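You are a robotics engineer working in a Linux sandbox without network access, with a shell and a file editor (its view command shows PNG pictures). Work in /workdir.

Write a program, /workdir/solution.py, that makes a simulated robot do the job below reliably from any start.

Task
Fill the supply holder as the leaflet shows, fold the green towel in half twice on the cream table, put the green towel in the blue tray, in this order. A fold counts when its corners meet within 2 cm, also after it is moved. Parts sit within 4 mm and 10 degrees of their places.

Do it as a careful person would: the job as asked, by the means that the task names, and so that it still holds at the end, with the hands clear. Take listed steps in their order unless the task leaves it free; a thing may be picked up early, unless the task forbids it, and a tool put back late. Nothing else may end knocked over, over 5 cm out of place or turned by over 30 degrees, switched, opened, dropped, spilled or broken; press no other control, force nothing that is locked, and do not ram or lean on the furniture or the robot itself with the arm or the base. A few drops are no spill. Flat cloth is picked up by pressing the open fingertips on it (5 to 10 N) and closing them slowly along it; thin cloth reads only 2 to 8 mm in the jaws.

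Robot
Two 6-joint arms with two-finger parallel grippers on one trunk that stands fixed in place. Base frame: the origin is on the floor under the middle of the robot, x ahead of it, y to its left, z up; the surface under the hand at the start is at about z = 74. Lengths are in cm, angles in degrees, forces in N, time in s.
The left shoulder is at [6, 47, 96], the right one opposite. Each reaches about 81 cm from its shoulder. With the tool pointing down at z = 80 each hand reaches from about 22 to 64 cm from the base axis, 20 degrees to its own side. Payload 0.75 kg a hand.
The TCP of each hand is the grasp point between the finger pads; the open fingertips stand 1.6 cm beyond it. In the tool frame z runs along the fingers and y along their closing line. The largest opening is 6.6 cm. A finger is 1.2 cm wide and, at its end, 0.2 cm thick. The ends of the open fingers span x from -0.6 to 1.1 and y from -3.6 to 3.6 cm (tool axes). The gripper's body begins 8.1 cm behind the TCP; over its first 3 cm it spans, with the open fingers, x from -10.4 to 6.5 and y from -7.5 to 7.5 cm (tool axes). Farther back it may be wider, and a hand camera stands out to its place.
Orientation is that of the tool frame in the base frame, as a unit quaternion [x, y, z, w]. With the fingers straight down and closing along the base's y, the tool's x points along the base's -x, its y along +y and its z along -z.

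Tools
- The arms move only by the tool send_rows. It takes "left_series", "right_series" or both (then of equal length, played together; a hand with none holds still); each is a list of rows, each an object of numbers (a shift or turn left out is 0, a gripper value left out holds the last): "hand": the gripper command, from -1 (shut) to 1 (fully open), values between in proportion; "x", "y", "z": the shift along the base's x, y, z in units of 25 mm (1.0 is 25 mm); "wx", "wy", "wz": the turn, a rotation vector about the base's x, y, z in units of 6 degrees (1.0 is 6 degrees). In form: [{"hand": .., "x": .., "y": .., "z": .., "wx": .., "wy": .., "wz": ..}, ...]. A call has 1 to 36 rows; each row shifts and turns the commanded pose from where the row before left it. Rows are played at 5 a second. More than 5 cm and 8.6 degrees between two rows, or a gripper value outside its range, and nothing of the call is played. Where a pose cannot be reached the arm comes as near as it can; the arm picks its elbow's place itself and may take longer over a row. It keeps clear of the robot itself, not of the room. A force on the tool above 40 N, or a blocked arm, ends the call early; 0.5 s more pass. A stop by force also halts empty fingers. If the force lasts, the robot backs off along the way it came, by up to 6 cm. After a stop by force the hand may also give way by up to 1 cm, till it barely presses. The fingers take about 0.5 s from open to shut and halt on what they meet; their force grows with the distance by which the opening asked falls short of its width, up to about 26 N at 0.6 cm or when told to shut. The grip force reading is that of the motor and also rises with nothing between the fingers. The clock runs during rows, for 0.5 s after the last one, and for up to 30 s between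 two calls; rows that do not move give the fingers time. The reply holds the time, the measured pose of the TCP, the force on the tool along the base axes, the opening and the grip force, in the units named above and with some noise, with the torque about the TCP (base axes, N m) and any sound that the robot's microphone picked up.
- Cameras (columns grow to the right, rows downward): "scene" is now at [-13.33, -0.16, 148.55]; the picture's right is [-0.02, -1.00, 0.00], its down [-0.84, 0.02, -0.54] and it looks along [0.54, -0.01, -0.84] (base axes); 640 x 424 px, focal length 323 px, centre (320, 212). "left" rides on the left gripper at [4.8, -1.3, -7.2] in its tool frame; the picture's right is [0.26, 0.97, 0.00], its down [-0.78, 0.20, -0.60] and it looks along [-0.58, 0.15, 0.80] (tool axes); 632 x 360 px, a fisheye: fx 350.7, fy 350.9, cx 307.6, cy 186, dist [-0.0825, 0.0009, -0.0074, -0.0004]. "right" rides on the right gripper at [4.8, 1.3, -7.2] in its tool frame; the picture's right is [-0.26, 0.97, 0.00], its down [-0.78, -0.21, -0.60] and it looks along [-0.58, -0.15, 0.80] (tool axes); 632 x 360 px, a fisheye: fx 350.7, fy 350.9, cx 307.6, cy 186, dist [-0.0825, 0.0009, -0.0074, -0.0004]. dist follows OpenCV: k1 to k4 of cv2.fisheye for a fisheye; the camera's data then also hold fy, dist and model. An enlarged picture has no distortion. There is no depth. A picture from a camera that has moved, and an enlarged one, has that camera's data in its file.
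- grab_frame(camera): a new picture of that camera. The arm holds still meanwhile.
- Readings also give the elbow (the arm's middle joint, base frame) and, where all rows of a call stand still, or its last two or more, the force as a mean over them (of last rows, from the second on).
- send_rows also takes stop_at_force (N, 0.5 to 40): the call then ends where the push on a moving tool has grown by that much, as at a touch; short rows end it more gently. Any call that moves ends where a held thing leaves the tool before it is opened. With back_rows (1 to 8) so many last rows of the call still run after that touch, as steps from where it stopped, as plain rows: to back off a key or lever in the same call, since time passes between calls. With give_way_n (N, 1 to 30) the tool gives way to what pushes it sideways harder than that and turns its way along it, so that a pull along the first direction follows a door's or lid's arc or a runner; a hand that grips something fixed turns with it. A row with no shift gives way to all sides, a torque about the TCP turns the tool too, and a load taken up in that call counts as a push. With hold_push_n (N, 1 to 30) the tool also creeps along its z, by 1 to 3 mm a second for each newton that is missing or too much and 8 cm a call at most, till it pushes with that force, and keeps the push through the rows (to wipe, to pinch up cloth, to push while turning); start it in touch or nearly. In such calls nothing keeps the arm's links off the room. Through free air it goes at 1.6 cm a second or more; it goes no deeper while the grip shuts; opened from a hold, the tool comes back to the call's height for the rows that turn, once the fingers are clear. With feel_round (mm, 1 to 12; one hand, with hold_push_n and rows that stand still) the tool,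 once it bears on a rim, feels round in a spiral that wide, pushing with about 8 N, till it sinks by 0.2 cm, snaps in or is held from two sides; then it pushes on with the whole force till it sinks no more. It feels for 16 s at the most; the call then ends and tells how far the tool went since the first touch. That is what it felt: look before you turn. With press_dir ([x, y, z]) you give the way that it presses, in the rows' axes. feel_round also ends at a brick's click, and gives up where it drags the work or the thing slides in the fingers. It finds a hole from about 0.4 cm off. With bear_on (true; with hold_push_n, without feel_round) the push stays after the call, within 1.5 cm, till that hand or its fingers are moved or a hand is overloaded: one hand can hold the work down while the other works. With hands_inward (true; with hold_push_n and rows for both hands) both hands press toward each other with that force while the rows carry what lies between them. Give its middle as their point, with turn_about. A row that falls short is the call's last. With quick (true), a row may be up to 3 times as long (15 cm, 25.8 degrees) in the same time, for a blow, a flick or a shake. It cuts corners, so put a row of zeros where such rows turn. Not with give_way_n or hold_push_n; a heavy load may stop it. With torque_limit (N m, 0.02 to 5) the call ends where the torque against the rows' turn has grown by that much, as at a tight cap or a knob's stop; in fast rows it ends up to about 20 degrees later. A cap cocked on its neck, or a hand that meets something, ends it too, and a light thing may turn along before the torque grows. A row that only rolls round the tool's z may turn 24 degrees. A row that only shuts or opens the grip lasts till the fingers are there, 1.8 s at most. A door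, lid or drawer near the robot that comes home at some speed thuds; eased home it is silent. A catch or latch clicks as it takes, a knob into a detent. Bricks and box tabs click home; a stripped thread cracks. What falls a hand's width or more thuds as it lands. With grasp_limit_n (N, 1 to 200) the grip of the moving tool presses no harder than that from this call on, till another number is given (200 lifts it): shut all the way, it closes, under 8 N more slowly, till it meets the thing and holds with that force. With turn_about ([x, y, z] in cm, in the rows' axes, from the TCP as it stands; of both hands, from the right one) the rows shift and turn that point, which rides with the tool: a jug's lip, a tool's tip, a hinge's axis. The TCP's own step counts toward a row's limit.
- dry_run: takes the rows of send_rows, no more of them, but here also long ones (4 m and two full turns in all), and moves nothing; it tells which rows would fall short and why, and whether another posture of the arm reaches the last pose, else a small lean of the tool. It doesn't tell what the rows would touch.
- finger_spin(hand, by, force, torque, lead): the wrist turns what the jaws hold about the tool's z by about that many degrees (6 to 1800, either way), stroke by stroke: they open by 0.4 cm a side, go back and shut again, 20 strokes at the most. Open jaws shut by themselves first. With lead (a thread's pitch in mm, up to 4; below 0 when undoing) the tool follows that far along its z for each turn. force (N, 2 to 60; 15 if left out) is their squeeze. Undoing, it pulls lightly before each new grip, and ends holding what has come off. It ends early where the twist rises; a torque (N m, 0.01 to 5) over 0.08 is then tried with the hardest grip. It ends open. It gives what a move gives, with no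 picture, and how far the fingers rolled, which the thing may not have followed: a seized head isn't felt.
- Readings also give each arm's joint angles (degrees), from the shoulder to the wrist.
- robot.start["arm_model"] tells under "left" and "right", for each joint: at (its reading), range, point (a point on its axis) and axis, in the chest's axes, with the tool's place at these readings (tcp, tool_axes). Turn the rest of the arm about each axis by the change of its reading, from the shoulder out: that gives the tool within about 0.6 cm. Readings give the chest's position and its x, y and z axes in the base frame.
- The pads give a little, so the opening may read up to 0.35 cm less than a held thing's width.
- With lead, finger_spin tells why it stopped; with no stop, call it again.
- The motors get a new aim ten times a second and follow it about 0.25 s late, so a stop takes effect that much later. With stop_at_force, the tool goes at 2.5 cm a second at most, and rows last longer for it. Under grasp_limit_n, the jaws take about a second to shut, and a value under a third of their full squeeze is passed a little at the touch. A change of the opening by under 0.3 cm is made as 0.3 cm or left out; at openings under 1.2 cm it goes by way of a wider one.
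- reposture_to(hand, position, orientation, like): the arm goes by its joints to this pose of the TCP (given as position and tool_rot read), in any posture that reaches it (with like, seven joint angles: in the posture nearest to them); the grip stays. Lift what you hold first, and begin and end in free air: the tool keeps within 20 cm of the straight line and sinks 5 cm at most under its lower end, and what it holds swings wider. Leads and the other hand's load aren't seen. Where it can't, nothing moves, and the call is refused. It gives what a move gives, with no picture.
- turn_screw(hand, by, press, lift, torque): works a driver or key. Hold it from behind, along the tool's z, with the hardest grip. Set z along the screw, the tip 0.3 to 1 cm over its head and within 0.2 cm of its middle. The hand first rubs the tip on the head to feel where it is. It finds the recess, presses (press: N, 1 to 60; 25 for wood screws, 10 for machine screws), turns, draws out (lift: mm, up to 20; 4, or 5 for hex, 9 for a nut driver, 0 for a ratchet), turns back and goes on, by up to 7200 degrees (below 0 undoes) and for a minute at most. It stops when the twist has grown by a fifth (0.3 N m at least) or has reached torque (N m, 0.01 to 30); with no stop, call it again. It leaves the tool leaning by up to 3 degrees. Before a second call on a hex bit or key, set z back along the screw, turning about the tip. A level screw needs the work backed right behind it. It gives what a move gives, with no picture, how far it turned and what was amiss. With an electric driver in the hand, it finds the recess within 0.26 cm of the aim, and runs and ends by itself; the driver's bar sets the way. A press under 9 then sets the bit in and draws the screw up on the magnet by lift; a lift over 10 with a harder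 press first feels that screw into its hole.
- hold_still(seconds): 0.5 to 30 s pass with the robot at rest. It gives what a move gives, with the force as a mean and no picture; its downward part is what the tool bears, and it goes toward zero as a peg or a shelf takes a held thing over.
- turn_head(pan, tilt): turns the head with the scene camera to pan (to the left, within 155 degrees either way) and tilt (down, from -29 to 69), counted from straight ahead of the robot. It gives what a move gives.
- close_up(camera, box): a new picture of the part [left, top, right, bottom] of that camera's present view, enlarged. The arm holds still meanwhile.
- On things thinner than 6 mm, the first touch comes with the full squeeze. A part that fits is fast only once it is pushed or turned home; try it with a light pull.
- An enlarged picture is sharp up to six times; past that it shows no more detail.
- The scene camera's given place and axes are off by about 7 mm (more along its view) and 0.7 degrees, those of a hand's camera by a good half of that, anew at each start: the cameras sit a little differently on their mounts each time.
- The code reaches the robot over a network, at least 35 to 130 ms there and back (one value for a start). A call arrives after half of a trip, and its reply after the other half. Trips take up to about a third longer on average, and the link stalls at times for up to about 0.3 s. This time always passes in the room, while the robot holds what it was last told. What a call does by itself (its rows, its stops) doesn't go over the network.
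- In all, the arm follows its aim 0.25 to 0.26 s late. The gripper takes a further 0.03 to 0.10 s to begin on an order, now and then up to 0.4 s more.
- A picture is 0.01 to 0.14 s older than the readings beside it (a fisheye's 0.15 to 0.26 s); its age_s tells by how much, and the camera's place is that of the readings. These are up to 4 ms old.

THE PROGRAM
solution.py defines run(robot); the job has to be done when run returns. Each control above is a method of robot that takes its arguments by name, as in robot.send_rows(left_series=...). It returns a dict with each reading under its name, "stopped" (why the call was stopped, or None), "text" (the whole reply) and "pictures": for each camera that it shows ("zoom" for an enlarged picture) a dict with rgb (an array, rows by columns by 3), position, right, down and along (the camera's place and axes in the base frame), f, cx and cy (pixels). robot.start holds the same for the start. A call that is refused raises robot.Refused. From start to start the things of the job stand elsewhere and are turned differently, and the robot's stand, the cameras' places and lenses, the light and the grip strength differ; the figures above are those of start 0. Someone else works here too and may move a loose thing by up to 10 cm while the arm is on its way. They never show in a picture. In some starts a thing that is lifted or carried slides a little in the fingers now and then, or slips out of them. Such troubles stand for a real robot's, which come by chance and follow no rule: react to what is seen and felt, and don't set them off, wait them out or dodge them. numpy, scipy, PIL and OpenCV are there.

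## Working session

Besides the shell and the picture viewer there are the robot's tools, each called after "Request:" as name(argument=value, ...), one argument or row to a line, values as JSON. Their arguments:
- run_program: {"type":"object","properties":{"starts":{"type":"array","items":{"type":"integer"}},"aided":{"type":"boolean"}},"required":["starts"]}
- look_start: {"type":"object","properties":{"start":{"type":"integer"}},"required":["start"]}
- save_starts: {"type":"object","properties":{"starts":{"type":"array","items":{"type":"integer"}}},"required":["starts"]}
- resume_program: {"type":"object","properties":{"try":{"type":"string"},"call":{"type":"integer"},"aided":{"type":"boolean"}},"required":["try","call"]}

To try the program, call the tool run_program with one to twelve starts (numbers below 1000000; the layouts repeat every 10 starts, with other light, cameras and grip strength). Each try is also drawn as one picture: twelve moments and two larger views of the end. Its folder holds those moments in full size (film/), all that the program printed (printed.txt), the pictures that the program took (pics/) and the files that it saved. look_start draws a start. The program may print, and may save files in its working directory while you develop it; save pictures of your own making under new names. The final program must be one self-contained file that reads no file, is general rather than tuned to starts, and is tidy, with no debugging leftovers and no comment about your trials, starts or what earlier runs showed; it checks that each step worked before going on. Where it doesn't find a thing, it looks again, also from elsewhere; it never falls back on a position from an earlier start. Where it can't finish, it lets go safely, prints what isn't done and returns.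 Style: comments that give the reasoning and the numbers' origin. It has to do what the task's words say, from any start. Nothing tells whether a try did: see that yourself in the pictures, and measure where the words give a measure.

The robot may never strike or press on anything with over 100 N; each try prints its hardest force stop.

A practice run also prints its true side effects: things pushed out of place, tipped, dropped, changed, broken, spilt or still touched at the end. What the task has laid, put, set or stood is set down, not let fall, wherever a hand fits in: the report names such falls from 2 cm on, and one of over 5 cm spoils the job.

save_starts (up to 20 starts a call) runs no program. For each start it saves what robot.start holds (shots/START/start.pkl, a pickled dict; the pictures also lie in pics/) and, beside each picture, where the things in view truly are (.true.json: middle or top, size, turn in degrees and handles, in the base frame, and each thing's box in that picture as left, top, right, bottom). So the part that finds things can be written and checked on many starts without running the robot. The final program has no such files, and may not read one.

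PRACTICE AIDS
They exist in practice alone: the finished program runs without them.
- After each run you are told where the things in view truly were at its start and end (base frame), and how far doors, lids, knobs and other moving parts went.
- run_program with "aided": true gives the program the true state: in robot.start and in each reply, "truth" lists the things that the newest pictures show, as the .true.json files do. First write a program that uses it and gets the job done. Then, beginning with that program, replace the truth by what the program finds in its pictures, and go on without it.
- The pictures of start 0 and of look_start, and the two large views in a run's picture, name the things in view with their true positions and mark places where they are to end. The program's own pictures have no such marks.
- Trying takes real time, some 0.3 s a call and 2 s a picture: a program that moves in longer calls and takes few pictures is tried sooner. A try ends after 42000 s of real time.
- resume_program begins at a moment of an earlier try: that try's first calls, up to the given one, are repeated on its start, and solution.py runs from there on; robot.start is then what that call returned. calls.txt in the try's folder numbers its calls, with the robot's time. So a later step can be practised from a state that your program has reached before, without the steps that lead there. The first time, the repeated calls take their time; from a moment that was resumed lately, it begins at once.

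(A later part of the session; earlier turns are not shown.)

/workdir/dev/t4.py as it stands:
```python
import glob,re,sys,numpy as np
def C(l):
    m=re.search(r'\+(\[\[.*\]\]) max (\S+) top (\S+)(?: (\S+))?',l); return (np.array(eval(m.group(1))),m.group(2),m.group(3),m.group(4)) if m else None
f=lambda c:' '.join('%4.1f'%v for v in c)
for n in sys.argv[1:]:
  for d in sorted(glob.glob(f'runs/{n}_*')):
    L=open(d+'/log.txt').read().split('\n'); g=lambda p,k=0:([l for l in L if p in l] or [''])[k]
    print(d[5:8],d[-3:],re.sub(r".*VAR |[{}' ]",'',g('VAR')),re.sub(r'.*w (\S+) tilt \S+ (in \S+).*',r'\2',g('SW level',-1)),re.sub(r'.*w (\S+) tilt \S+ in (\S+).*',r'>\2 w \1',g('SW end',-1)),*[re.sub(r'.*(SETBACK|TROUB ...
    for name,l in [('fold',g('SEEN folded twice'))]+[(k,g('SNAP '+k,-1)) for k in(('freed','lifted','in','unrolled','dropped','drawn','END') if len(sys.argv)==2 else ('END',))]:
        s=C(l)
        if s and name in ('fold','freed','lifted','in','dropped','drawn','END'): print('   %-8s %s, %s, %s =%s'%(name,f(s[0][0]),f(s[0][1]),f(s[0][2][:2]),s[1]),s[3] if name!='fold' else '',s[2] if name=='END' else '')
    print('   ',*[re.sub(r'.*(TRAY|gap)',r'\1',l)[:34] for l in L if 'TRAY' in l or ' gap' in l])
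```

Request:
run_program(
  starts=[447,517,518,527,415,446],
  aided=true,
)

```text
start 447: the program ran to its end; ended at 512 s after 365 calls; force stops 0; side effects: none; picture: runs/102_start447/film.png
truly, at the start (base frame, cm): green wire spool middle [46.6, 47.4, 75.5], turned 171.0 degrees; red wire spool middle [42.5, 29.0, 75.5], turned -100.0 degrees; black wire spool middle [51.5, 30.7, 75.5], turned -166.0 degrees; glue bottle middle [49.1, 37.0, 77.9], turned -175.0 degrees; blue fuse jar middle [42.7, 37.4, 76.1], turned 32.0 degrees; yellow grease pot middle [62.8, 51.9, 75.6], turned 32.0 degrees; green towel middle [52.9, -1.1, 74.1], its own corners [[37.3, 18.7, 74.1], [40.0, -21.3, 74.1], [67.6, -20.5, 74.1], [65.0, 19.5, 74.1]], 100% lying open; cream table top [70.0, 1.5, 74.0], turned -90.0 degrees; towel tray top [55.0, -33.0, 74.4], turned -90.0 degrees; blue tray middle [55.0, -33.0, 75.7], turned -90.0 degrees
truly, at the end (base frame, cm): green wire spool middle [68.3, 28.8, 76.3], turned -156.0 degrees; red wire spool middle [68.3, 43.2, 76.3], turned -101.0 degrees; black wire spool middle [68.3, 36.0, 76.3], turned -130.0 degrees; glue bottle middle [62.0, 43.1, 78.7], turned -175.0 degrees; blue fuse jar middle [61.9, 36.0, 76.9], turned 31.0 degrees; yellow grease pot middle [62.1, 28.8, 76.4], turned 33.0 degrees; green towel middle [51.9, -34.3, 75.2], its own corners [[46.8, -24.4, 74.5], [46.7, -25.2, 74.9], [47.1, -24.9, 75.2], [46.6, -26.1, 74.5]], 21% lying open; cream table top [70.0, 1.5, 74.0], turned -90.0 degrees; towel tray top [55.0, -33.0, 74.4], turned -90.0 degrees
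Setback: the black spool is not in the fingers.
Setback: the black spool is no longer where it was.
Setback: the green spool is not in the fingers.
All done.

start 517: the program ran to its end; ended at 437 s after 325 calls; force stops 0; side effects: none; picture: runs/102_start517/film.png
truly, at the start (base frame, cm): green wire spool middle [46.6, 47.5, 75.5], turned 171.0 degrees; red wire spool middle [42.5, 29.1, 75.5], turned -100.0 degrees; black wire spool middle [51.5, 30.7, 75.5], turned -166.0 degrees; glue bottle middle [49.1, 37.0, 77.9], turned -175.0 degrees; blue fuse jar middle [42.7, 37.4, 76.1], turned 32.0 degrees; yellow grease pot middle [62.8, 51.9, 75.6], turned 32.0 degrees; green towel middle [52.9, -1.1, 74.1], its own corners [[37.2, 18.7, 74.1], [40.0, -21.3, 74.1], [67.7, -20.4, 74.1], [64.9, 19.6, 74.1]], 100% lying open; cream table top [70.0, 1.5, 74.0], turned -90.0 degrees; towel tray top [55.0, -33.0, 74.4], turned -90.0 degrees; blue tray middle [55.0, -33.0, 75.7], turned -90.0 degrees
truly, at the end (base frame, cm): green wire spool middle [68.2, 28.8, 76.3], turned 170.0 degrees; red wire spool middle [68.3, 43.2, 76.3], turned -103.0 degrees; black wire spool middle [68.2, 36.0, 76.3], turned -126.0 degrees; glue bottle middle [62.0, 43.1, 78.7], turned -175.0 degrees; blue fuse jar middle [61.9, 36.0, 76.9], turned 34.0 degrees; yellow grease pot middle [62.0, 28.7, 76.4], turned 32.0 degrees; green towel middle [52.4, -33.8, 75.2], its own corners [[46.4, -24.6, 74.7], [47.2, -25.1, 74.8], [46.7, -25.9, 75.2], [46.8, -25.2, 74.5]], 20% lying open; cream table top [70.0, 1.5, 74.0], turned -90.0 degrees; towel tray top [55.0, -33.0, 74.4], turned -90.0 degrees
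All done.

start 518: the program ran to its end; ended at 502 s after 380 calls; force stops 0; side effects: none; picture: runs/102_start518/film.png
truly, at the start (base frame, cm): green wire spool middle [39.7, 51.2, 75.5], turned 84.0 degrees; red wire spool middle [38.2, 42.1, 75.5], turned 133.0 degrees; black wire spool middle [41.4, 32.9, 75.5], turned 86.0 degrees; glue bottle middle [31.3, 30.3, 77.9], turned 83.0 degrees; blue fuse jar middle [29.2, 47.0, 76.1], turned -40.0 degrees; yellow grease pot middle [50.6, 53.5, 75.6], turned 106.0 degrees; green towel middle [48.8, 1.0, 74.1], its own corners [[30.9, 18.8, 74.1], [38.3, -20.6, 74.1], [65.7, -16.5, 74.1], [58.3, 22.9, 74.1]], 100% lying open; cream table top [60.0, 1.5, 74.0], turned -90.0 degrees; towel tray top [45.0, -33.0, 74.4], turned -90.0 degrees; leaflet middle [74.4, 31.2, 87.3], turned -90.0 degrees
truly, at the end (base frame, cm): green wire spool middle [58.1, 28.8, 76.3], turned 84.0 degrees; red wire spool middle [58.3, 43.2, 76.3], turned 133.0 degrees; black wire spool middle [58.1, 36.0, 76.3], turned 85.0 degrees; glue bottle middle [52.0, 43.3, 78.7], turned 81.0 degrees; blue fuse jar middle [52.0, 35.9, 76.9], turned -39.0 degrees; yellow grease pot middle [51.9, 28.8, 76.4], turned 106.0 degrees; green towel middle [42.8, -34.8, 75.1], its own corners [[37.5, -24.3, 74.6], [37.6, -24.7, 74.9], [37.8, -24.5, 75.3], [37.5, -25.6, 74.5]], 25% lying open; cream table top [60.0, 1.5, 74.0], turned -90.0 degrees; towel tray top [45.0, -33.0, 74.4], turned -90.0 degrees; blue tray middle [45.0, -33.0, 75.7], turned -90.0 degrees
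All done.

start 527: the program ran to its end; ended at 476 s after 359 calls; force stops 1, the hardest at 43 N; side effects: none; picture: runs/102_start527/film.png
truly, at the start (base frame, cm): green wire spool middle [46.6, 47.4, 75.5], turned 171.0 degrees; red wire spool middle [42.5, 29.0, 75.5], turned -100.0 degrees; black wire spool middle [51.5, 30.7, 75.5], turned -166.0 degrees; glue bottle middle [49.1, 37.0, 77.9], turned -175.0 degrees; blue fuse jar middle [42.7, 37.4, 76.1], turned 32.0 degrees; yellow grease pot middle [62.8, 51.9, 75.6], turned 32.0 degrees; green towel middle [52.9, -1.1, 74.1], its own corners [[37.3, 18.7, 74.1], [40.0, -21.3, 74.1], [67.6, -20.5, 74.1], [65.0, 19.5, 74.1]], 100% lying open; cream table top [70.0, 1.5, 74.0], turned -90.0 degrees; towel tray top [55.0, -33.0, 74.4], turned -90.0 degrees; blue tray middle [55.0, -33.0, 75.7], turned -90.0 degrees
truly, at the end (base frame, cm): green wire spool middle [68.2, 28.8, 76.3], turned 169.0 degrees; red wire spool middle [68.3, 43.1, 76.3], turned -103.0 degrees; black wire spool middle [68.3, 36.0, 76.3], turned -131.0 degrees; glue bottle middle [62.0, 43.1, 78.7], turned -173.0 degrees; blue fuse jar middle [62.0, 36.0, 76.9], turned 33.0 degrees; yellow grease pot middle [61.9, 28.9, 76.4], turned 32.0 degrees; green towel middle [53.4, -34.2, 75.1], its own corners [[48.1, -24.7, 74.7], [47.9, -26.3, 74.8], [47.7, -26.5, 75.1], [48.6, -25.5, 74.5]], 20% lying open; cream table top [70.0, 1.5, 74.0], turned -90.0 degrees; towel tray top [55.0, -33.0, 74.4], turned -90.0 degrees
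Setback: the glue bottle is no longer where it was.
All done.

start 415: the program ran to its end; ended at 549 s after 408 calls; force stops 0; side effects: none; picture: runs/102_start415/film.png
truly, at the start (base frame, cm): green wire spool middle [48.8, 53.8, 75.5], turned -96.0 degrees; red wire spool middle [43.5, 30.4, 75.5], turned 112.0 degrees; black wire spool middle [36.6, 29.2, 75.5], turned -179.0 degrees; glue bottle middle [39.0, 47.2, 77.9], turned -130.0 degrees; blue fuse jar middle [27.7, 30.0, 76.1], turned -71.0 degrees; yellow grease pot middle [38.1, 39.0, 75.6], turned 31.0 degrees; green towel middle [50.7, 0.0, 74.1], its own corners [[35.8, 20.4, 74.1], [37.0, -19.7, 74.1], [64.7, -19.9, 74.1], [63.5, 20.2, 74.1]], 100% lying open; cream table top [60.0, 1.5, 74.0], turned -90.0 degrees; towel tray top [45.0, -33.0, 74.4], turned -90.0 degrees; blue tray middle [45.0, -33.0, 75.7], turned -90.0 degrees
truly, at the end (base frame, cm): green wire spool middle [58.3, 28.7, 76.3], turned -97.0 degrees; red wire spool middle [58.3, 43.2, 76.3], turned 103.0 degrees; black wire spool middle [58.2, 36.0, 76.3], turned 180.0 degrees; glue bottle middle [52.0, 43.2, 78.7], turned -130.0 degrees; blue fuse jar middle [52.0, 36.0, 76.9], turned -73.0 degrees; yellow grease pot middle [51.9, 28.8, 76.4], turned 27.0 degrees; green towel middle [42.6, -34.7, 75.1], its own corners [[36.6, -24.6, 74.6], [37.0, -24.7, 74.9], [37.2, -24.7, 75.3], [36.6, -25.9, 74.5]], 25% lying open; cream table top [60.0, 1.5, 74.0], turned -90.0 degrees; towel tray top [45.0, -33.0, 74.4], turned -90.0 degrees; blue tray middle [45.0, -33.0, 75.7], turned -90.0 degrees
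Setback: the red spool is not in the fingers.
All done.

start 446: the program ran to its end; ended at 415 s after 326 calls; force stops 0; side effects: none; picture: runs/102_start446/film.png
truly, at the start (base frame, cm): green wire spool middle [37.6, 50.0, 75.5], turned 9.0 degrees; red wire spool middle [33.7, 41.1, 75.5], turned 110.0 degrees; black wire spool middle [39.0, 30.3, 75.5], turned -22.0 degrees; glue bottle middle [30.3, 33.9, 77.9], turned 122.0 degrees; blue fuse jar middle [26.6, 51.7, 76.1], turned -160.0 degrees; yellow grease pot middle [26.2, 41.6, 75.6], turned 119.0 degrees; green towel middle [43.9, 1.6, 74.1], its own corners [[30.1, 22.7, 74.1], [29.3, -17.4, 74.1], [57.0, -19.0, 74.1], [57.8, 21.1, 74.1]], 100% lying open; cream table top [55.0, 1.5, 74.0], turned -90.0 degrees; towel tray top [40.0, -33.0, 74.4], turned -90.0 degrees; blue tray middle [40.0, -33.0, 75.7], turned -90.0 degrees; leaflet middle [71.9, 22.1, 87.3], turned -93.0 degrees
truly, at the end (base frame, cm): green wire spool middle [53.3, 28.8, 76.3], turned 9.0 degrees; red wire spool middle [53.3, 43.2, 76.3], turned 109.0 degrees; black wire spool middle [53.2, 36.0, 76.3], turned -22.0 degrees; glue bottle middle [47.0, 43.2, 78.7], turned 121.0 degrees; blue fuse jar middle [46.9, 36.0, 76.9], turned -161.0 degrees; yellow grease pot middle [47.0, 28.7, 76.4], turned 120.0 degrees; green towel middle [41.0, -34.6, 75.1], its own corners [[34.1, -25.0, 74.7], [34.5, -25.2, 74.9], [34.3, -25.3, 75.4], [34.3, -26.1, 74.5]], 25% lying open; cream table top [55.0, 1.5, 74.0], turned -90.0 degrees; towel tray top [40.0, -33.0, 74.4], turned -90.0 degrees; blue tray middle [40.0, -33.0, 75.7], turned -90.0 degrees
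All done.
```

```bash
cd /workdir; python3 dev/t4.py 102 | cut -c1-150; grep -h "SHORT" runs/102*/log.txt | cut -c1-420; for d in runs/102_start*; do echo $d $(grep -c RETRY $d/log.txt) $(grep -c "   step" $d/log.txt); done
```

```text
102 415  in 4.58 >4.78 w 1.18 SETBACK the red spool is not in the fingers
   fold      0.5 -0.1  0.2,  0.6 -0.6  1.1,  0.2 -1.3 =1.4  
   freed     0.4 -0.1  0.2,  0.5 -0.3  0.7,  0.4 -1.3 =1.4 0.35 
   lifted    0.5 -0.1  0.2,  0.5 -0.3  0.8,  0.4 -1.3 =1.4 0.35 
   in        0.4 -0.2  0.3,  0.6 -0.2  0.8,  0.0 -1.3 =1.5 0.35 
   dropped   0.5 -0.2  0.3,  0.6 -0.2  0.8,  0.0 -1.3 =1.5 6.6 
   drawn     0.4 -0.1  0.3,  0.6 -0.1  0.7,  0.0 -1.3 =1.6 6.6 
   END       0.4 -0.1  0.3,  0.6 -0.1  0.7,  0.0 -1.3 =1.6 0.0 78.7
    gap 3.3197086557288085 [-8.6  6.1] TRAY [0. 0.] [-8.4  8.4]
102 446  in 4.63 >4.72 w 1.04
   fold      0.4 -0.3  0.2,  0.3 -0.9  1.0,  0.1 -1.3 =1.4  
   freed     0.5 -0.2  0.2,  0.3 -0.8  0.8,  0.3 -1.3 =1.3 0.32 
   lifted    0.4 -0.2  0.2,  0.2 -0.7  0.8,  0.3 -1.2 =1.2 0.32 
   in        0.4 -0.2  0.2,  0.3 -0.3  0.8,  0.2 -1.1 =1.3 0.32 
   dropped   0.3 -0.1  0.2,  0.2 -0.3  0.8,  0.1 -1.1 =1.3 6.55 
   drawn     0.3 -0.2  0.2,  0.2 -0.4  0.8,  0.1 -1.1 =1.2 6.55 
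   END       0.4 -0.2  0.2,  0.2 -0.3  0.7,  0.2 -1.1 =1.2 0.0 78.2
    gap 3.962386890067645 [-5.8  5.1] TRAY [0. 0.] [-5.9  8. ]
102 447  in 4.35 >4.66 w 1.25 SETBACK the black spool is not in the fingers SETBACK the black spool is no longer where it was SETBACK the green spool 
   fold     -0.1 -1.1  0.2,  0.3 -1.1  1.1,  0.3 -1.6 =1.6  
   freed     0.1 -1.2  0.2,  0.5 -1.1  0.8,  0.6 -1.6 =1.7 0.33 
   lifted    0.0 -1.1  0.3,  0.4 -1.0  0.7,  0.5 -1.6 =1.7 0.33 
   in       -0.1 -0.9  0.4,  0.3 -0.6  0.9, -0.1 -1.7 =1.7 0.33 
   dropped  -0.1 -0.8  0.4,  0.3 -0.5  0.9, -0.2 -1.7 =1.7 6.53 
   drawn    -0.1 -0.8  0.4,  0.2 -0.5  0.7, -0.2 -1.7 =1.7 6.53 
   END      -0.1 -0.8  0.4,  0.3 -0.5  0.7, -0.2 -1.7 =1.7 0.0 77.3
    gap 3.1754854364942897 [-8.4  6.5] TRAY [0. 0.] [ 46.8 -24.4]
102 517  in 4.75 >4.47 w 0.71
   fold      0.8 -0.5  0.2,  0.9 -1.2  0.9,  0.4 -1.3 =1.7  
   freed     0.8 -0.4  0.2,  0.9 -1.1  0.4,  0.6 -1.3 =1.5 0.3 
   lifted    0.7 -0.5  0.2,  0.5 -1.6  0.5,  0.4 -1.3 =1.7 0.3 
   in        0.9 -0.5  0.1,  0.4 -1.3  0.5,  0.4 -0.6 =1.4 0.3 
   dropped   0.9 -0.6  0.1,  0.4 -1.4  0.6,  0.5 -0.6 =1.6 6.6 
   drawn     0.7 -0.6  0.1,  0.3 -1.3  0.5,  0.4 -0.6 =1.4 6.6 
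   END       0.8 -0.5  0.1,  0.3 -1.3  0.5,  0.4 -0.6 =1.4 0.0 77.6
    gap 3.976616139574678 [-9.   5.8] TRAY [0. 0.] [ 46.4 -24.6]
102 518  in 4.67 >4.88 w 1.04
   fold      0.1 -0.9  0.3,  0.1 -1.4  1.1,  0.2 -1.5 =1.8  
   freed     0.1 -0.9  0.2,  0.1 -1.2  0.9,  0.3 -1.5 =1.5 0.31 
   lifted    0.2 -0.9  0.2,  0.1 -1.2  0.8,  0.3 -1.5 =1.5 0.31 
   in        0.1 -0.5  0.3,  0.2 -0.3  0.8,  0.0 -1.3 =1.4 0.31 
   dropped   0.0 -0.4  0.3,  0.2 -0.2  0.8,  0.0 -1.3 =1.4 6.6 
   drawn     0.1 -0.5  0.3,  0.3 -0.3  0.7,  0.0 -1.3 =1.3 6.6 
   END       0.1 -0.4  0.3,  0.3 -0.2  0.7,  0.0 -1.3 =1.4 0.0 78.6
    gap 3.393308113618538 [-7.3  6.3] TRAY [0. 0.] [-7.5  8.7]
102 527  in 4.7 >4.81 w 0.7 SETBACK the glue bottle is no longer where it was
   fold     -0.4 -1.5  0.3, -0.6 -1.9  1.1,  0.2 -1.4 =2.3  
   freed    -0.1 -1.5  0.3, -0.2 -1.9  0.4,  0.6 -1.3 =2.0 0.4 
   lifted   -0.1 -1.8  0.3, -0.2 -2.1  0.4,  0.5 -1.3 =2.1 0.3 
   in       -0.1 -1.6  0.1, -0.4 -1.8  0.5,  0.6 -0.8 =1.9 0.3 
   dropped  -0.2 -1.6  0.1, -0.4 -1.7  0.4,  0.5 -0.8 =1.8 6.6 
   drawn    -0.2 -1.5  0.1, -0.4 -1.7  0.4,  0.5 -0.7 =1.8 6.6 
   END      -0.2 -1.6  0.1, -0.4 -1.8  0.4,  0.5 -0.8 =1.9 0.0 77.1
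    gap 3.8108877143052524 [-7.2  6. ] TRAY [0. 0.] [ 48.1 -24.7]
[78]   SHORT [('left', array([49.16, 34.87, 82.53]), array([43.32, 30.38, 82.4 , 58.08, 43.48, 82.4 , 58.08, 43.48, 82.29]))] stopped in row 5 (left hand): the held thing left the tool; the comman t: 45.0
[469]   SHORT [('left', array([48.39, 17.39, 90.26]), array([49.42, 17.45, 81.6 , 49.42, 17.45, 92.6 ])), ('right', array([ 49.71, -17.17,  90.28]), array([ 50.7 , -17.26,  81.6 ,  50.7 , -17.26,  92.6 ]))] None t: 354.7
[112]   SHORT [('left', array([54.88, 34.84, 82.51]), array([48.86, 32.98, 82.55, 65.53, 38.69, 82.55, 65.53, 38.69, 82.47]))] stopped in row 5 (left hand): the held thing left the tool; the comman t: 73.1
[201]   SHORT [('left', array([55.22, 40.43, 82.18]), array([44.1 , 49.67, 82.45, 65.79, 31.44, 82.45, 65.79, 31.44, 82.37]))] stopped in row 7 (left hand): the held thing left the tool; the comman t: 150.3
[454]   SHORT [('left', array([ 32.65,  37.26, 100.32]), array([32., 38., 98.])), ('right', array([ 32.48, -37.66,  99.86]), array([ 32., -38.,  98.]))] None t: 287.2
[801]   SHORT [('left', array([ 32.87,  37.21, 100.7 ]), array([47.2 ,  0.65, 80.5 , 47.2 , 10.65, 89.5 , 32.  , 38.  , 98.  ]))] None t: 435.6
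[821]   SHORT [('right', array([ 53.61, -16.6 ,  80.58]), array([ 54.36, -13.61,  78.45,  54.36, -14.27,  80.81,  54.36, -15.98,  83.1 ,  54.36, -22.37,  83.01]))] None t: 438.8
runs/102_start415 1 68
runs/102_start446 0 49
runs/102_start447 0 52
runs/102_start517 0 51
runs/102_start518 0 57
runs/102_start527 0 49
```

```bash
cd /workdir && sed -n '/== black/,/== glue/p' runs/102_start447/log.txt | grep -v "step" | cut -c1-220 | head -70; echo ------; sed -n '/== glue/,/== grease/p' runs/102_start527/log.txt | grep -v step | cut -c1-220 | head -40; echo -----; sed -n '/== grease/,$p' runs/102_start518/log.txt | grep -v step | cut -c1-200 | head -50
```

```text
[100] == black spool
[103]  travel 7.5 [-0.08  0.1   1.19]
[105]  seen [-0.06 -0.4   0.07]
[107]  at [ 0.06 -0.03  0.05]
[110]  grip 4.29 [-0.07  0.01 -0.13]
[112]   SHORT [('left', array([54.88, 34.84, 82.51]), array([48.86, 32.98, 82.55, 65.53, 38.69, 82.55, 65.53, 38.69, 82.47]))] stopped in row 5 (left hand): the held thing left the tool; the comman t: 73.1
left_position: [57.66, 32.15, 82.25]
left_tool_rot: [0.235, 0.965, -0.018, 0.116]
left_force: [0.9, -0.4, 1.0]
left_ft_torque: [-0.03, 0.06, -0.03]
left_grip_width: 0.0
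left_gripper_force: 2.1
[112]  travel 8.6 [-10.65  -3.85   0.04]
[112] SETBACK the black spool is not in the fingers
[118] CHECK red spool [ 0.02 -0.01 -0.  ] (array([68.3, 43.2,  0. ]), 0)
[121]   fallen black spool 521 [np.float64(0.82), np.float64(0.51), np.float64(0.49)] [(np.float64(0.84), [0.0, -0.0, 1.0]), (np.float64(0.29), [-0.0, -0.2, 1.0]), (np.float64(0.24), [-0.3, -0.2, 0.9])] [51.33 35.87 75.9
[121] black spool [51.67 36.04 74.  ] 1
[123]   fallen green spool 899 [np.float64(0.98), np.float64(0.54), np.float64(0.5)] [(np.float64(1.01), [0.0, -0.0, 1.0]), (np.float64(0.35), [0.0, -1.0, -0.2]), (np.float64(0.3), [-0.2, -0.2, 0.9])] [43.46 49.76 76.2 ]
[123] green spool [44.  50.2 74. ] 1
[125]   fallen glue bottle 243 [np.float64(0.86), np.float64(0.45), np.float64(0.33)] [(np.float64(0.82), [0.0, 0.0, 1.0]), (np.float64(0.17), [0.9, 0.5, 0.0]), (np.float64(0.1), [0.7, 0.4, 0.6])] [46.84 39.83 76.61]
[125] glue bottle [46.64 39.7  74.  ] 1
[126]   fallen grease pot 264 [np.float64(0.97), np.float64(0.61), np.float64(0.6)] [(np.float64(0.93), [-0.0, -0.0, 1.0]), (np.float64(0.33), [-0.3, -0.2, 0.9]), (np.float64(0.21), [-0.3, -0.1, 0.9])] [59.93 54.5  75.98
[126] grease pot [60.12 54.64 74.  ] 3
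[127]   fallen fuse jar 171 [np.float64(0.99), np.float64(0.99), np.float64(0.99)] [(np.float64(0.96), [0.0, -0.0, 1.0]), (np.float64(0.47), [-0.4, -0.3, 0.9]), (np.float64(0.3), [0.3, -0.0, 0.9])] [40.02 39.98 76.22]
[127] fuse jar [40.13 40.02 74.  ] 1
[137]  travel 9.0 [-0.34  0.56 -0.16]
[139]  seen None
[139] SETBACK the black spool is no longer where it was
[145] CHECK red spool [ 0.02 -0.01 -0.  ] (array([68.3, 43.2,  0. ]), 0)
[147]   fallen black spool 491 [np.float64(0.98), np.float64(0.57), np.float64(0.57)] [(np.float64(1.08), [0.0, -0.0, 1.0]), (np.float64(0.22), [-0.3, -0.2, 0.9]), (np.float64(0.17), [0.3, -0.3, 0.9])] [43.05 31.71 76.21
[147] black spool [43.59 31.98 74.  ] 1
[150]   fallen green spool 897 [np.float64(0.98), np.float64(0.54), np.float64(0.5)] [(np.float64(1.01), [0.0, -0.0, 1.0]), (np.float64(0.32), [0.0, -1.0, -0.2]), (np.float64(0.3), [-0.2, -0.2, 1.0])] [43.23 49.57 76.49]
[150] green spool [44.  50.2 74. ] 1
[151]   fallen glue bottle 243 [np.float64(0.87), np.float64(0.44), np.float64(0.33)] [(np.float64(0.8), [0.0, 0.0, 1.0]), (np.float64(0.17), [0.9, 0.5, 0.0]), (np.float64(0.09), [0.7, 0.4, 0.6])] [46.84 39.84 76.61]
[151] glue bottle [46.64 39.71 74.  ] 1
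[152]   fallen grease pot 264 [np.float64(0.97), np.float64(0.6), np.float64(0.59)] [(np.float64(0.89), [-0.0, -0.0, 1.0]), (np.float64(0.34), [-0.3, -0.2, 0.9]), (np.float64(0.21), [-0.3, -0.0, 0.9])] [59.92 54.5  75.99
[152] grease pot [60.11 54.63 74.  ] 3
[154]   fallen fuse jar 171 [np.float64(0.99), np.float64(0.99), np.float64(0.99)] [(np.float64(0.97), [0.0, -0.0, 1.0]), (np.float64(0.44), [-0.4, -0.3, 0.9]), (np.float64(0.32), [0.3, 0.3, 0.9])] [40.01 39.98 76.22]
[154] fuse jar [40.13 40.02 74.  ] 1
[162]  travel 8.0 [-0.23  0.24  0.19]
[163]  seen [ 0.06 -0.21  0.05]
[165]  at [ 0.07 -0.12  0.1 ]
[167]  grip 4.26 [-0.03  0.17 -0.18]
[170]  travel 8.5 [ 0.29 -0.31 -0.71]
[172]  held 0 0 [ 0.07  0.22  0.   -0.01  0.03  0.14] 0.63
[172]  thing Holder [0.11 0.01 0.23 0.01 0.03 0.05] 0.84 122
[172]  foot [ 0.26 -0.33  4.51] true (array([68.5, 35.7,  4.4]), 1)
[185]  held 0 0 [-0.37 -0.72  0.    0.01 -0.   -0.  ] 0.78
[185]  thing Holder [ 0.35  0.03  0.25  0.06 -0.06 -0.02] 0.84 85
[185]  foot [ 0.08 -0.    0.07] true (array([68.3, 36. ,  0. ]), 0)
[188] == green spool
[191]  travel 7.5 [ 0.12 -0.13  1.66]
[193]  seen [ 0.05 -0.35  0.04]
[195]  at [-0.31  0.01  0.08]
[198]  grip 4.26 [ 0.18 -0.18 -0.19]
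[201]   SHORT [('left', array([55.22, 40.43, 82.18]), array([44.1 , 49.67, 82.45, 65.79, 31.44, 82.45, 65.79, 31.44, 82.37]))] stopped in row 7 (left hand): the held thing left the tool; the comman t: 150.3
left_position: [58.11, 37.68, 81.93]
left_tool_rot: [0.002, 0.987, 0.01, 0.159]
left_force: [-0.7, 0.2, 0.6]
left_ft_torque: [-0.01, 0.01, 0.02]
left_grip_width: 0.0
left_gripper_force: 26.0

[201]  travel 8.5 [-10.57   8.99  -0.19]
[201] SETBACK the green spool is not in the fingers
[206] CHECK red spool [ 0.02 -0.01 -0.  ] (array([68.3, 43.2,  0. ]), 0)
[206] CHECK black spool [ 0.1  -0.03 -0.  ] (array([68.3, 36. ,  0. ]), 0)
[210]   fallen green spool 903 [np.float64(0.98), np.float64(0.58), np.float64(0.56)] [(np.float64(1.1), [0.0, -0.0, 1.0]), (np.float64(0.45), [-0.2, -0.1, 1.0]), (np.float64(0.4), [0.6, -0.8, 0.0])] [49.43 46.04 75.93]
[210] green spool [49.8  46.29 74.  ] 1
[211]   fallen glue bottle 236 [np.float64(0.91), np.float64(0.43), np.float64(0.42)] [(np.float64(0.92), [0.0, 0.0, 1.0]), (np.float64(0.18), [0.9, 0.5, 0.0]), (np.float64(0.14), [-0.7, -0.7, -0.0])] [46.84 39.83 76.61]
------
[165] == glue bottle
[168]  travel 8.8 [ 0.17 -0.13  1.43]
[170]  seen None
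[170] SETBACK the glue bottle is no longer where it was
[175] CHECK red spool [ 0.11 -0.    0.  ] (array([68.3, 43.1,  0. ]), 0)
[175] CHECK black spool [0.14 0.03 0.  ] (array([68.3, 36. ,  0. ]), 0)
[175] CHECK green spool [0.06 0.1  0.  ] (array([68.2, 28.8,  0. ]), 0)
[178]   fallen glue bottle 263 [np.float64(0.84), np.float64(0.4), np.float64(0.35)] [(np.float64(0.82), [0.0, 0.0, 1.0]), (np.float64(0.17), [0.9, 0.5, 0.0]), (np.float64(0.08), [0.7, 0.4, 0.5])] [50.08 37.34 76.61]
[178] glue bottle [49.84 37.2  74.  ] 0
[179]   fallen grease pot 283 [np.float64(0.97), np.float64(0.6), np.float64(0.59)] [(np.float64(0.74), [-0.1, -0.0, 1.0]), (np.float64(0.29), [-0.3, -0.1, 0.9]), (np.float64(0.25), [-0.3, -0.2, 0.9])] [62.83 51.54 76.62
[179] grease pot [63.61 52.05 74.  ] 4
[180]   fallen fuse jar 181 [np.float64(0.99), np.float64(0.99), np.float64(0.99)] [(np.float64(0.85), [-0.0, -0.0, 1.0]), (np.float64(0.42), [-0.4, -0.3, 0.9]), (np.float64(0.26), [-0.5, -0.1, 0.9])] [43.01 37.34 76.55]
[180] fuse jar [43.31 37.54 74.  ] 1
[185]  travel 11.1 [-0.14  0.22  0.23]
[190]   fallen glue bottle 638 [np.float64(0.57), np.float64(0.28), np.float64(0.26)] [(np.float64(0.52), [0.0, -0.0, 1.0]), (np.float64(0.04), [-0.8, 0.1, 0.6]), (np.float64(0.02), [-0.5, -0.0, 0.9])] [49.96 37.17 76.93
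[190]   true {'centre': [49.1, 37.0, 77.9], 'yaw': -175.0, 'tilt': 0, 'foot_top_z': [74.0, 81.8]} tool [0. 0. 0.]
[195]  travel 9.6 [ 0.13 -0.04 -0.18]
[197]   fallen glue bottle 729 [np.float64(0.4)] [(np.float64(0.29), [0.0, 0.0, 1.0])] [49.91 37.16 77.01]
[197]   true {'centre': [49.1, 37.0, 77.9], 'yaw': -175.0, 'tilt': 0, 'foot_top_z': [74.0, 81.8]} tool [ 0.15 -0.   -0.  ]
[202]   regrip 2.88 3.0 [-0.06  0.06 -0.17] tool [ 0.15 -0.   -0.  ] (np.int64(0), np.float64(0.15161097667496562))
[207]  travel 6.0 [ 0.15 -0.07  0.2 ]
[209]   stood [ 0.03 -0.08  0.2 ] [43.24 29.15 77.59] [0. 0. 0.]
[211]   true {'centre': [42.5, 29.0, 77.9], 'yaw': -175.0, 'tilt': 0, 'foot_top_z': [74.0, 81.8]}
[218] CHECK red spool [ 0.11 -0.    0.  ] (array([68.3, 43.1,  0. ]), 0)
[218] CHECK black spool [0.14 0.03 0.  ] (array([68.3, 36. ,  0. ]), 0)
[218] CHECK green spool [0.05 0.1  0.  ] (array([68.2, 28.8,  0. ]), 0)
[221]   fallen glue bottle 225 [np.float64(0.83), np.float64(0.42), np.float64(0.4)] [(np.float64(0.78), [-0.0, 0.0, 1.0]), (np.float64(0.15), [0.9, 0.5, -0.1]), (np.float64(0.1), [0.7, 0.4, 0.6])] [43.42 29.31 76.58]
[221] glue bottle [43.17 29.19 74.  ] 0
[222]   fallen grease pot 283 [np.float64(0.97), np.float64(0.59), np.float64(0.58)] [(np.float64(0.69), [-0.0, 0.0, 1.0]), (np.float64(0.28), [-0.3, -0.1, 0.9]), (np.float64(0.25), [-0.3, -0.2, 0.9])] [62.73 51.34 76.57
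[222] grease pot [63.63 52.05 74.  ] 2
[223]   fallen fuse jar 182 [np.float64(0.99), np.float64(0.99), np.float64(0.99)] [(np.float64(0.88), [-0.0, -0.0, 1.0]), (np.float64(0.42), [-0.4, -0.3, 0.9]), (np.float64(0.27), [-0.5, -0.1, 0.9])] [43.46 37.65 75.91]
[223] fuse jar [43.31 37.54 74.  ] 1
[229]  travel 11.3 [-0.29  0.23 -0.14]
[231]  seen [ 0.13 -0.06  0.07]
[233]  at [ 0.   -0.04  0.03]
[235]  grip 2.88 [-0.08  0.02 -0.16]
[238]  travel 7.3 [-0.05 -0.23 -0.71]
[240]  held 0 0 [ 0.86 -0.61 -0.   -0.1   0.02 -0.45] 0.52
[240]  held 0 0.6 [ 0.79 -0.52 -0.   -0.09  0.02  0.11] 0.55
[240]  thing Holder [ 0.04 -0.12  0.03 -0.06  0.07  0.01] 0.8 181
-----
[191] == grease pot
[193]  travel 12.3 [ 0.03 -0.18  0.41]
[195]  seen [-0.06  0.02 -0.02]
[197]  at [0.11 0.07 0.07]
[199]  grip 4.19 [-0.16 -0.06 -0.22]
[203]  travel 13.7 [0.38 0.46 0.04]
[205]  held 0 0 [-0.39 -0.53 -0.    0.09  0.01  0.14] 0.57
[205]  thing Holder [-0.02  0.04  0.01  0.02 -0.   -0.03] 0.81 267
[205]  foot [0.47 0.5  2.98] true (array([52.4 , 29.3 ,  3.05]), 1)
[215]  held 0 0 [ 0.34 -0.22  0.   -0.03  0.04  0.01] 0.76
[215]  thing Holder [ 0.02 -0.04  0.04  0.    0.   -0.04] 0.87 209
[215]  foot [ 0.05 -0.03 -0.08] true (array([52.  , 28.8 ,  0.05]), 0)
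[217] == fuse jar
[221]  travel 7.7 [0.22 0.01 1.46]
[222]  seen [ 0.16 -0.02 -0.04]
[224]  at [-0.03 -0.08  0.05]
[226]  grip 3.35 [-0.16  0.05 -0.19]
[230]  travel 7.2 [ 0.18  0.32 -0.58]
[232]  held 0 0 [ 0.4   0.16 -0.    0.03  0.02  0.19] 0.6
[232]  thing Holder [ 0.03  0.02  0.07 -0.02 -0.   -0.  ] 0.85 138
[232]  foot [0.21 0.39 2.47] true (array([52.2, 36.3,  2.5]), 1)
[239]  held 0 0 [ 0.4  -0.02 -0.    0.02  0.04 -0.01] 0.85
[239]  thing Holder [ 0.06  0.01  0.04  0.   -0.02 -0.01] 0.92 135
[239]  foot [-0.01 -0.03 -0.04] true (array([52. , 35.9,  0. ]), 0)
[247] CHECK red spool [0.1  0.07 0.  ] (array([58.3, 43.2,  0. ]), 0)
[247] CHECK black spool [-0.07  0.05  0.  ] (array([58.1, 36. ,  0. ]), 0)
[247] CHECK green spool [-0.01  0.11  0.  ] (array([58.1, 28.8,  0. ]), 0)
[247] CHECK glue bottle [0.09 0.18 0.  ] (array([52. , 43.3,  0. ]), 0)
[247] CHECK grease pot None (array([52.  , 28.8 , -0.05]), 0)
[247] CHECK fuse jar [-0.06 -0.06 -0.  ] (array([52. , 35.9,  0. ]), 0)
[247] == red spool
[247] == black spool
[247] == green spool
[247] == glue bottle
[247] == grease pot
[250]  travel 11.1 [-0.23  0.48 -0.08]
[255]   fallen grease pot 692 [np.float64(0.93), np.float64(0.84), np.float64(0.83)] [(np.float64(0.8), [-0.0, 0.0, 1.0]), (np.float64(0.45), [-0.6, 0.0, 0.8]), (np.float64(0.41), [-0.4, -0.2, 0.9])] 
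[255]   true {'centre': [52.0, 28.8, 76.4], 'yaw': 107.0, 'tilt': 0, 'foot_top_z': [74.8, 78.1]} tool [0. 0. 0.]
[262] CHECK red spool [0.1  0.07 0.  ] (array([58.3, 43.2,  0. ]), 0)
[262] CHECK black spool [-0.07  0.06  0.  ] (array([58.1, 36. ,  0. ]), 0)
[262] CHECK green spool [-0.01  0.11  0.  ] (array([58.1, 28.8,  0. ]), 0)
[262] CHECK glue bottle [0.09 0.18 0.  ] (array([52. , 43.3,  0. ]), 0)
[262] CHECK grease pot None (array([52.  , 28.8 , -0.05]), 0)
[262] CHECK fuse jar [-0.06 -0.06 -0.  ] (array([52. , 35.9,  0. ]), 0)
[267]  travel 9.9 [-0.08  0.45  0.04]
[269]   fallen grease pot 729 [np.float64(0.84)] [(np.float64(0.7), [-0.0, 0.0, 1.0])] [52.92 29.96 76.42]
[269]   true {'centre': [52.0, 28.8, 76.4], 'yaw': 107.0, 'tilt': 0, 'foot_top_z': [74.8, 78.1]} tool [-0.72 -0.   -0.01]
[274]   regrip 4.08 4.3 [ 0.13 -0.12 -0.1 ] tool [-0.72 -0.   -0.01] (np.int64(0), np.float64(0.24207225146089933))
[279]  travel 9.8 [ 0.51 -0.02  1.17]
[283]   stood [-0.05  0.04  0.07] [39.22 43.36 77.26] [0. 0. 0.]
```

```bash
cd /workdir && sed -n '/SEEN flat/,$p' runs/102_start527/log.txt | cut -c1-230 | grep -v "^left_\|^right_" | head -90
```

```text
[312] SEEN flat [28.85 40.43] [ 37.9  18.5  40.6 -21.6  68.6 -20.7  65.6  19.3] [37.3, 18.7, 74.1]+[[2.7, -40.0, 0.0], [30.3, -39.2, 0.0], [27.7, 0.8, 0.0]] max 49.5 top 74.2
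[317] mount right 1 None
[319] mount right 2 [-0.31 -0.21 -0.29]
[321]   new towel 0.0
[323] sight right 0.96 [ 0.29  0.56  0.22  0.33 -0.23  0.44]
[327]   new towel 0.0
[327] sight right 0.94 [ 0.12  0.15  0.02  0.04  0.01 -0.03]
[331]   new towel 0.0
[331] sight right 0.96 [-0.18 -0.05 -0.2   0.08 -0.02 -0.09]
[337]   new towel 0.0
[337] sight left 0.98 [ 0.14 -0.49  0.2   0.14  0.27  0.13]
[340]   new towel 0.0
[340] sight right 0.93 [ 0.69  0.41  0.02  0.47 -0.48  0.  ]
[356]   level [(array([52.42, 15.77, 74.37]), array([ -0.43,  -1.18, -85.74]), [-5.9, 3.2, 14.6], [0.11, 0.17, -0.07]), (array([ 55.01, -17.8 ,  74.36]), array([ 0.21, -1.02, 93.8 ]), [-8.0, -5.3, 16.4], [-0.16, 0.18, -0.04])]
[398]   shut [(array([52.58, 15.59, 74.38]), 0.24, array([ -0.42,  -1.94, -85.73])), (array([ 55.38, -17.62,  74.37]), 0.24, array([ 0.08, -1.53, 93.8 ]))]
[399] PINCH [ 2.9 -1.7  3.3 -1.3]
[409]   carried [(array([-0.23, -0.21, -1.96]), 0.24), (array([-0.76,  0.24, -2.3 ]), 0.22)]
[410] HANG [ 3.3 -1.5 -0.2] [ 1.1 -1.4  0.2] [0.24, 0.22]
[431]   carried [(array([0.23, 0.09, 1.26]), 0.24), (array([ 0.14, -0.27,  1.02]), 0.22)]
[438]   carried [(array([-0.07, -0.05, -0.26]), 0.24), (array([-0.03,  0.04, -0.12]), 0.22)]
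[452] SEEN folded once [15.36 40.21] [ 38.9  22.3  39.  -19.1  53.2 -19.3  53.4  21. ] [38.1, 22.3, 74.2]+[[-0.2, -40.1, 0.0], [0.2, -41.3, -0.1], [0.4, -1.3, -0.1]] max 41.3 top 75.7
[505] SEEN folded once [14.99 40.18] [ 39.3  22.2  38.6 -18.9  52.8 -19.3  53.8  20.7] [38.5, 22.3, 74.1]+[[-0.8, -40.0, 0.1], [-0.5, -41.3, 0.0], [0.3, -1.4, 0.0]] max 41.3 top 75.5
[509]   new towel 0.0
[519]   level [(array([ 44.83, -16.85,  74.48]), array([  1.4 , -10.42,  -2.15]), [-7.1, -4.7, 18.1], [-0.15, 0.21, -0.03])]
[519]   SW level w 6.08 tilt 1.3 in 5.42 out -0.66 F 4.9 18.1 T 0.16
[520] REC level 0 6.08 [38.5, 22.3, 74.1]+[[-0.7, -40.0, 0.1], [-0.5, -41.2, 0.0], [0.3, -1.4, 0.0]] max 41.2 top 75.5
[533]   shut [(array([ 45.91, -13.86,  74.53]), 0.72, array([  8.65, -11.7 ,  -3.52]))]
[533]   SW end w 0.72 tilt 8.7 in 5.76 out 5.05 F 5.6 17.6 T -0.02
[534] REC shut 1 0.72 [38.2, 21.6, 74.2]+[[2.2, -37.2, 3.5], [3.7, -39.3, -0.1], [0.4, -1.2, -0.1]] max 39.5 top 77.7
[556]   guide [-0.01 -0.07  0.45] [-4.1, 3.7, 11.7] back [  0. -10.   0.]
[570]   carried [(array([-1.22,  0.17, -1.55]), 0.32), (array([1.05, 0.22, 0.1 ]), 0.0)]
[570]   guided [45.29 -3.78 74.55] [-4.8, 7.8, 7.7]
[584] SNAP HUNG 27 [39.6, 1.4, 74.2]+[[-0.4, -26.5, 17.8], [1.0, -32.8, 13.6], [0.3, -1.4, -0.1]] max 35.5 top 92.1 0.32 [ 43.85 -27.59  89.53]
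[585] dragged 0 [39.6, 1.4, 74.2]+[[-0.4, -26.5, 17.8], [1.0, -32.8, 13.6], [0.3, -1.4, -0.1]] max 35.5 top 92.1
[585]   seen [ 40.32   1.1   37.32 -17.8   51.62 -19.    54.42  -1.6 ]
[585]   turn -8.3 end [46.43 -0.46 74.  ]
[598]   carried [(array([ 0.29, -0.36, -0.08]), 0.32)]
[602]   carried [(array([-0.16, -0.14, -0.18]), 0.32)]
[602]   down [-0.72 -3.91  1.32]
[610] REC pinned 2 0.32 [39.7, 1.6, 74.1]+[[1.4, -2.6, 1.7], [0.3, -8.2, 0.7], [0.3, -1.4, 0.0]] max 8.2 top 78.0
[610]    tip [45.82 -4.22 74.7 ] [-1.8, -2.6, 8.6]
[619] REC opened 3 6.42 [40.4, 1.0, 74.1]+[[-0.2, -1.5, 0.3], [-0.2, -2.3, 2.5], [0.3, -1.4, 0.0]] max 3.4 top 76.6
[619]    tip [46.81 -1.99 74.78] [-4.8, -8.6, 9.0] None
[625] SNAP LET 29 [40.4, 1.0, 74.2]+[[-0.3, -1.5, 0.2], [-0.5, -2.3, 2.0], [0.2, -1.4, -0.1]] max 3.1 top 76.2 0.0 [ 42.78 -21.98  87.16]
[625]   before pat [42.15 -1.27 74.  ] [40.4, 1.0, 74.2]+[[-0.3, -1.5, 0.2], [-0.5, -2.3, 2.0], [0.2, -1.4, -0.1]] max 3.1 top 76.2
[636]    pat [0.5  0.23 0.61] [-4.7, -6.5, 7.1]
[637] REC pat 4 0.0 [40.5, 1.2, 74.1]+[[-0.4, -1.5, 0.1], [-0.5, -1.7, 0.2], [0.3, -1.4, -0.1]] max 1.8 top 76.1
[646] SEEN folded twice [15.16 20.  ] [ 41.    0.7  37.1 -19.7  52.4 -21.3  55.1  -2.8] [40.3, 1.0, 74.2]+[[-0.4, -1.5, 0.3], [-0.6, -1.9, 1.1], [0.2, -1.4, -0.1]] max 2.3 top 76.2
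[649]   new towel 0.0
[684] slid [5.78 1.59 0.  ] [0.08 1.01 0.78] [-7.9, -5.9, 9.3] None
[692]  thing Tray [-0.34 -0.23 -0.06  0.01  0.09 -0.03] 0.82 82
[694]  thing Tray [-0.18 -0.15  0.05  0.01 -0.02  0.09] 0.79 68
[696]   new tray 0.0
[698] SEEN folded twice [15.15 20.1 ] [ 45.4   2.3  44.9 -18.5  60.4 -17.6  59.7   1.3] [44.7, 2.7, 74.2]+[[-0.2, -1.5, 0.3], [-0.3, -2.0, 1.1], [0.5, -1.4, -0.1]] max 2.3 top 76.1
[712]   back 20 -2.840625484924965 19.490507219728286
[722]   new towel 0.1
[741]   level [(array([ 53.04, -16.55,  74.82]), array([  4.89, -21.35,  -0.92]), [-9.5, -6.2, 19.8], [-0.67, 0.25, -0.22])]
[741]   SW level w 5.32 tilt 4.9 in 4.7 out -0.6 F 6.2 19.8 T 0.67
[742] REC level 5 5.32 [45.1, 2.1, 74.1]+[[-0.2, -1.4, 0.1], [-0.4, -1.7, 0.2], [0.4, -1.3, -0.1]] max 1.8 top 76.1
[749]   closing stopped in row 6 (right hand): the force on the tool passed  [2.32]
[749]   lost 1.7813802693906413 ol passed its limit at 43 N (the readings are from after the stop); the commanded pose is now the measured one
[764]   shut [(array([ 54.91, -14.14,  75.08]), 0.7, array([  6.74, -22.87,  -3.54]))]
[764]   SW end w 0.7 tilt 7.2 in 4.81 out 4.12 F 5.3 16.0 T -0.16
[765] REC shut 6 0.7 [45.1, 2.1, 74.2]+[[-0.2, -1.5, 0.1], [-0.3, -1.9, 0.2], [0.5, -1.3, -0.1]] max 1.9 top 77.2
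[801]   SHORT [('left', array([ 32.87,  37.21, 100.7 ]), array([47.2 ,  0.65, 80.5 , 47.2 , 10.65, 89.5 , 32.  , 38.  , 98.  ]))] None t: 435.6
[809] SNAP freed 34 [44.8, 2.3, 74.2]+[[-0.1, -1.5, 0.3], [-0.2, -1.9, 0.4], [0.6, -1.3, -0.1]] max 2.0 top 77.9 0.4 [ 54.38 -13.35  75.51]
[821]   SHORT [('right', array([ 53.61, -16.6 ,  80.58]), array([ 54.36, -13.61,  78.45,  54.36, -14.27,  80.81,  54.36, -15.98,  83.1 ,  54.36, -22.37,  83.01]))] None t: 438.8
le
[828]   carried [(array([-0.56,  0.13, -1.25]), 0.3)]
[829] SNAP lifted 35 [45.6, -9.4, 74.2]+[[-0.1, -1.8, 0.3], [-0.2, -2.1, 0.4], [0.5, -1.3, -0.1]] max 2.1 top 83.2 0.3 [ 54.35 -23.37  80.76]
[842]   carried [(array([0.09, 0.22, 0.52]), 0.3)]
[843] SNAP in 36 [47.6, -27.4, 74.7]+[[-0.1, -1.6, 0.1], [-0.4, -1.8, 0.5], [0.6, -0.8, -0.2]] max 1.9 top 82.9 0.3 [ 54.99 -41.56  80.52]
[864]   carried [(array([-0.23,  0.08,  0.16]), 0.28)]
[884] SNAP dropped 37 [47.8, -27.0, 74.7]+[[-0.2, -1.6, 0.1], [-0.4, -1.7, 0.4], [0.5, -0.8, -0.2]] max 1.8 top 77.3 6.6 [ 32.84 -49.89  99.51]
[885]   gap 3.8108877143052524 [-7.2  6. ]
[919] slid [0.   2.81 0.  ] [ 0.54 -0.47  0.72] [-4.2, -4.1, 11.1] None
[926] SNAP drawn 38 [47.9, -24.9, 74.7]+[[-0.2, -1.5, 0.1], [-0.4, -1.7, 0.4], [0.5, -0.7, -0.2]] max 1.8 top 77.1 6.6 [ 32.26 -42.69  96.83]
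[926]   patpoint [-5.59  5.69  0.4 ] [-8.19  6.89  1.1 ]
[926]   before pat [ 50.1 -27.8  74.4] [47.9, -24.9, 74.7]+[[-0.2, -1.5, 0.1], [-0.4, -1.7, 0.4], [0.5, -0.7, -0.2]] max 1.8 top 77.1
[939]    pat [0.61 0.35 0.69] [-2.2, -1.8, 8.6]
[940] REC pat 7 0.0 [48.3, -24.7, 74.6]+[[-0.2, -1.6, 0.0], [-0.5, -1.7, 0.1], [0.5, -0.8, -0.1]] max 1.8 top 77.1
[948] SNAP END 39 [48.1, -24.7, 74.7]+[[-0.2, -1.6, 0.1], [-0.4, -1.8, 0.4], [0.5, -0.8, -0.2]] max 1.9 top 77.1 0.0 [ 25.74 -49.98 107.66]
[948] TRAY [0. 0.] [ 48.1 -24.7]
[951] STOWED 1.0 [16.64 15.46]
```

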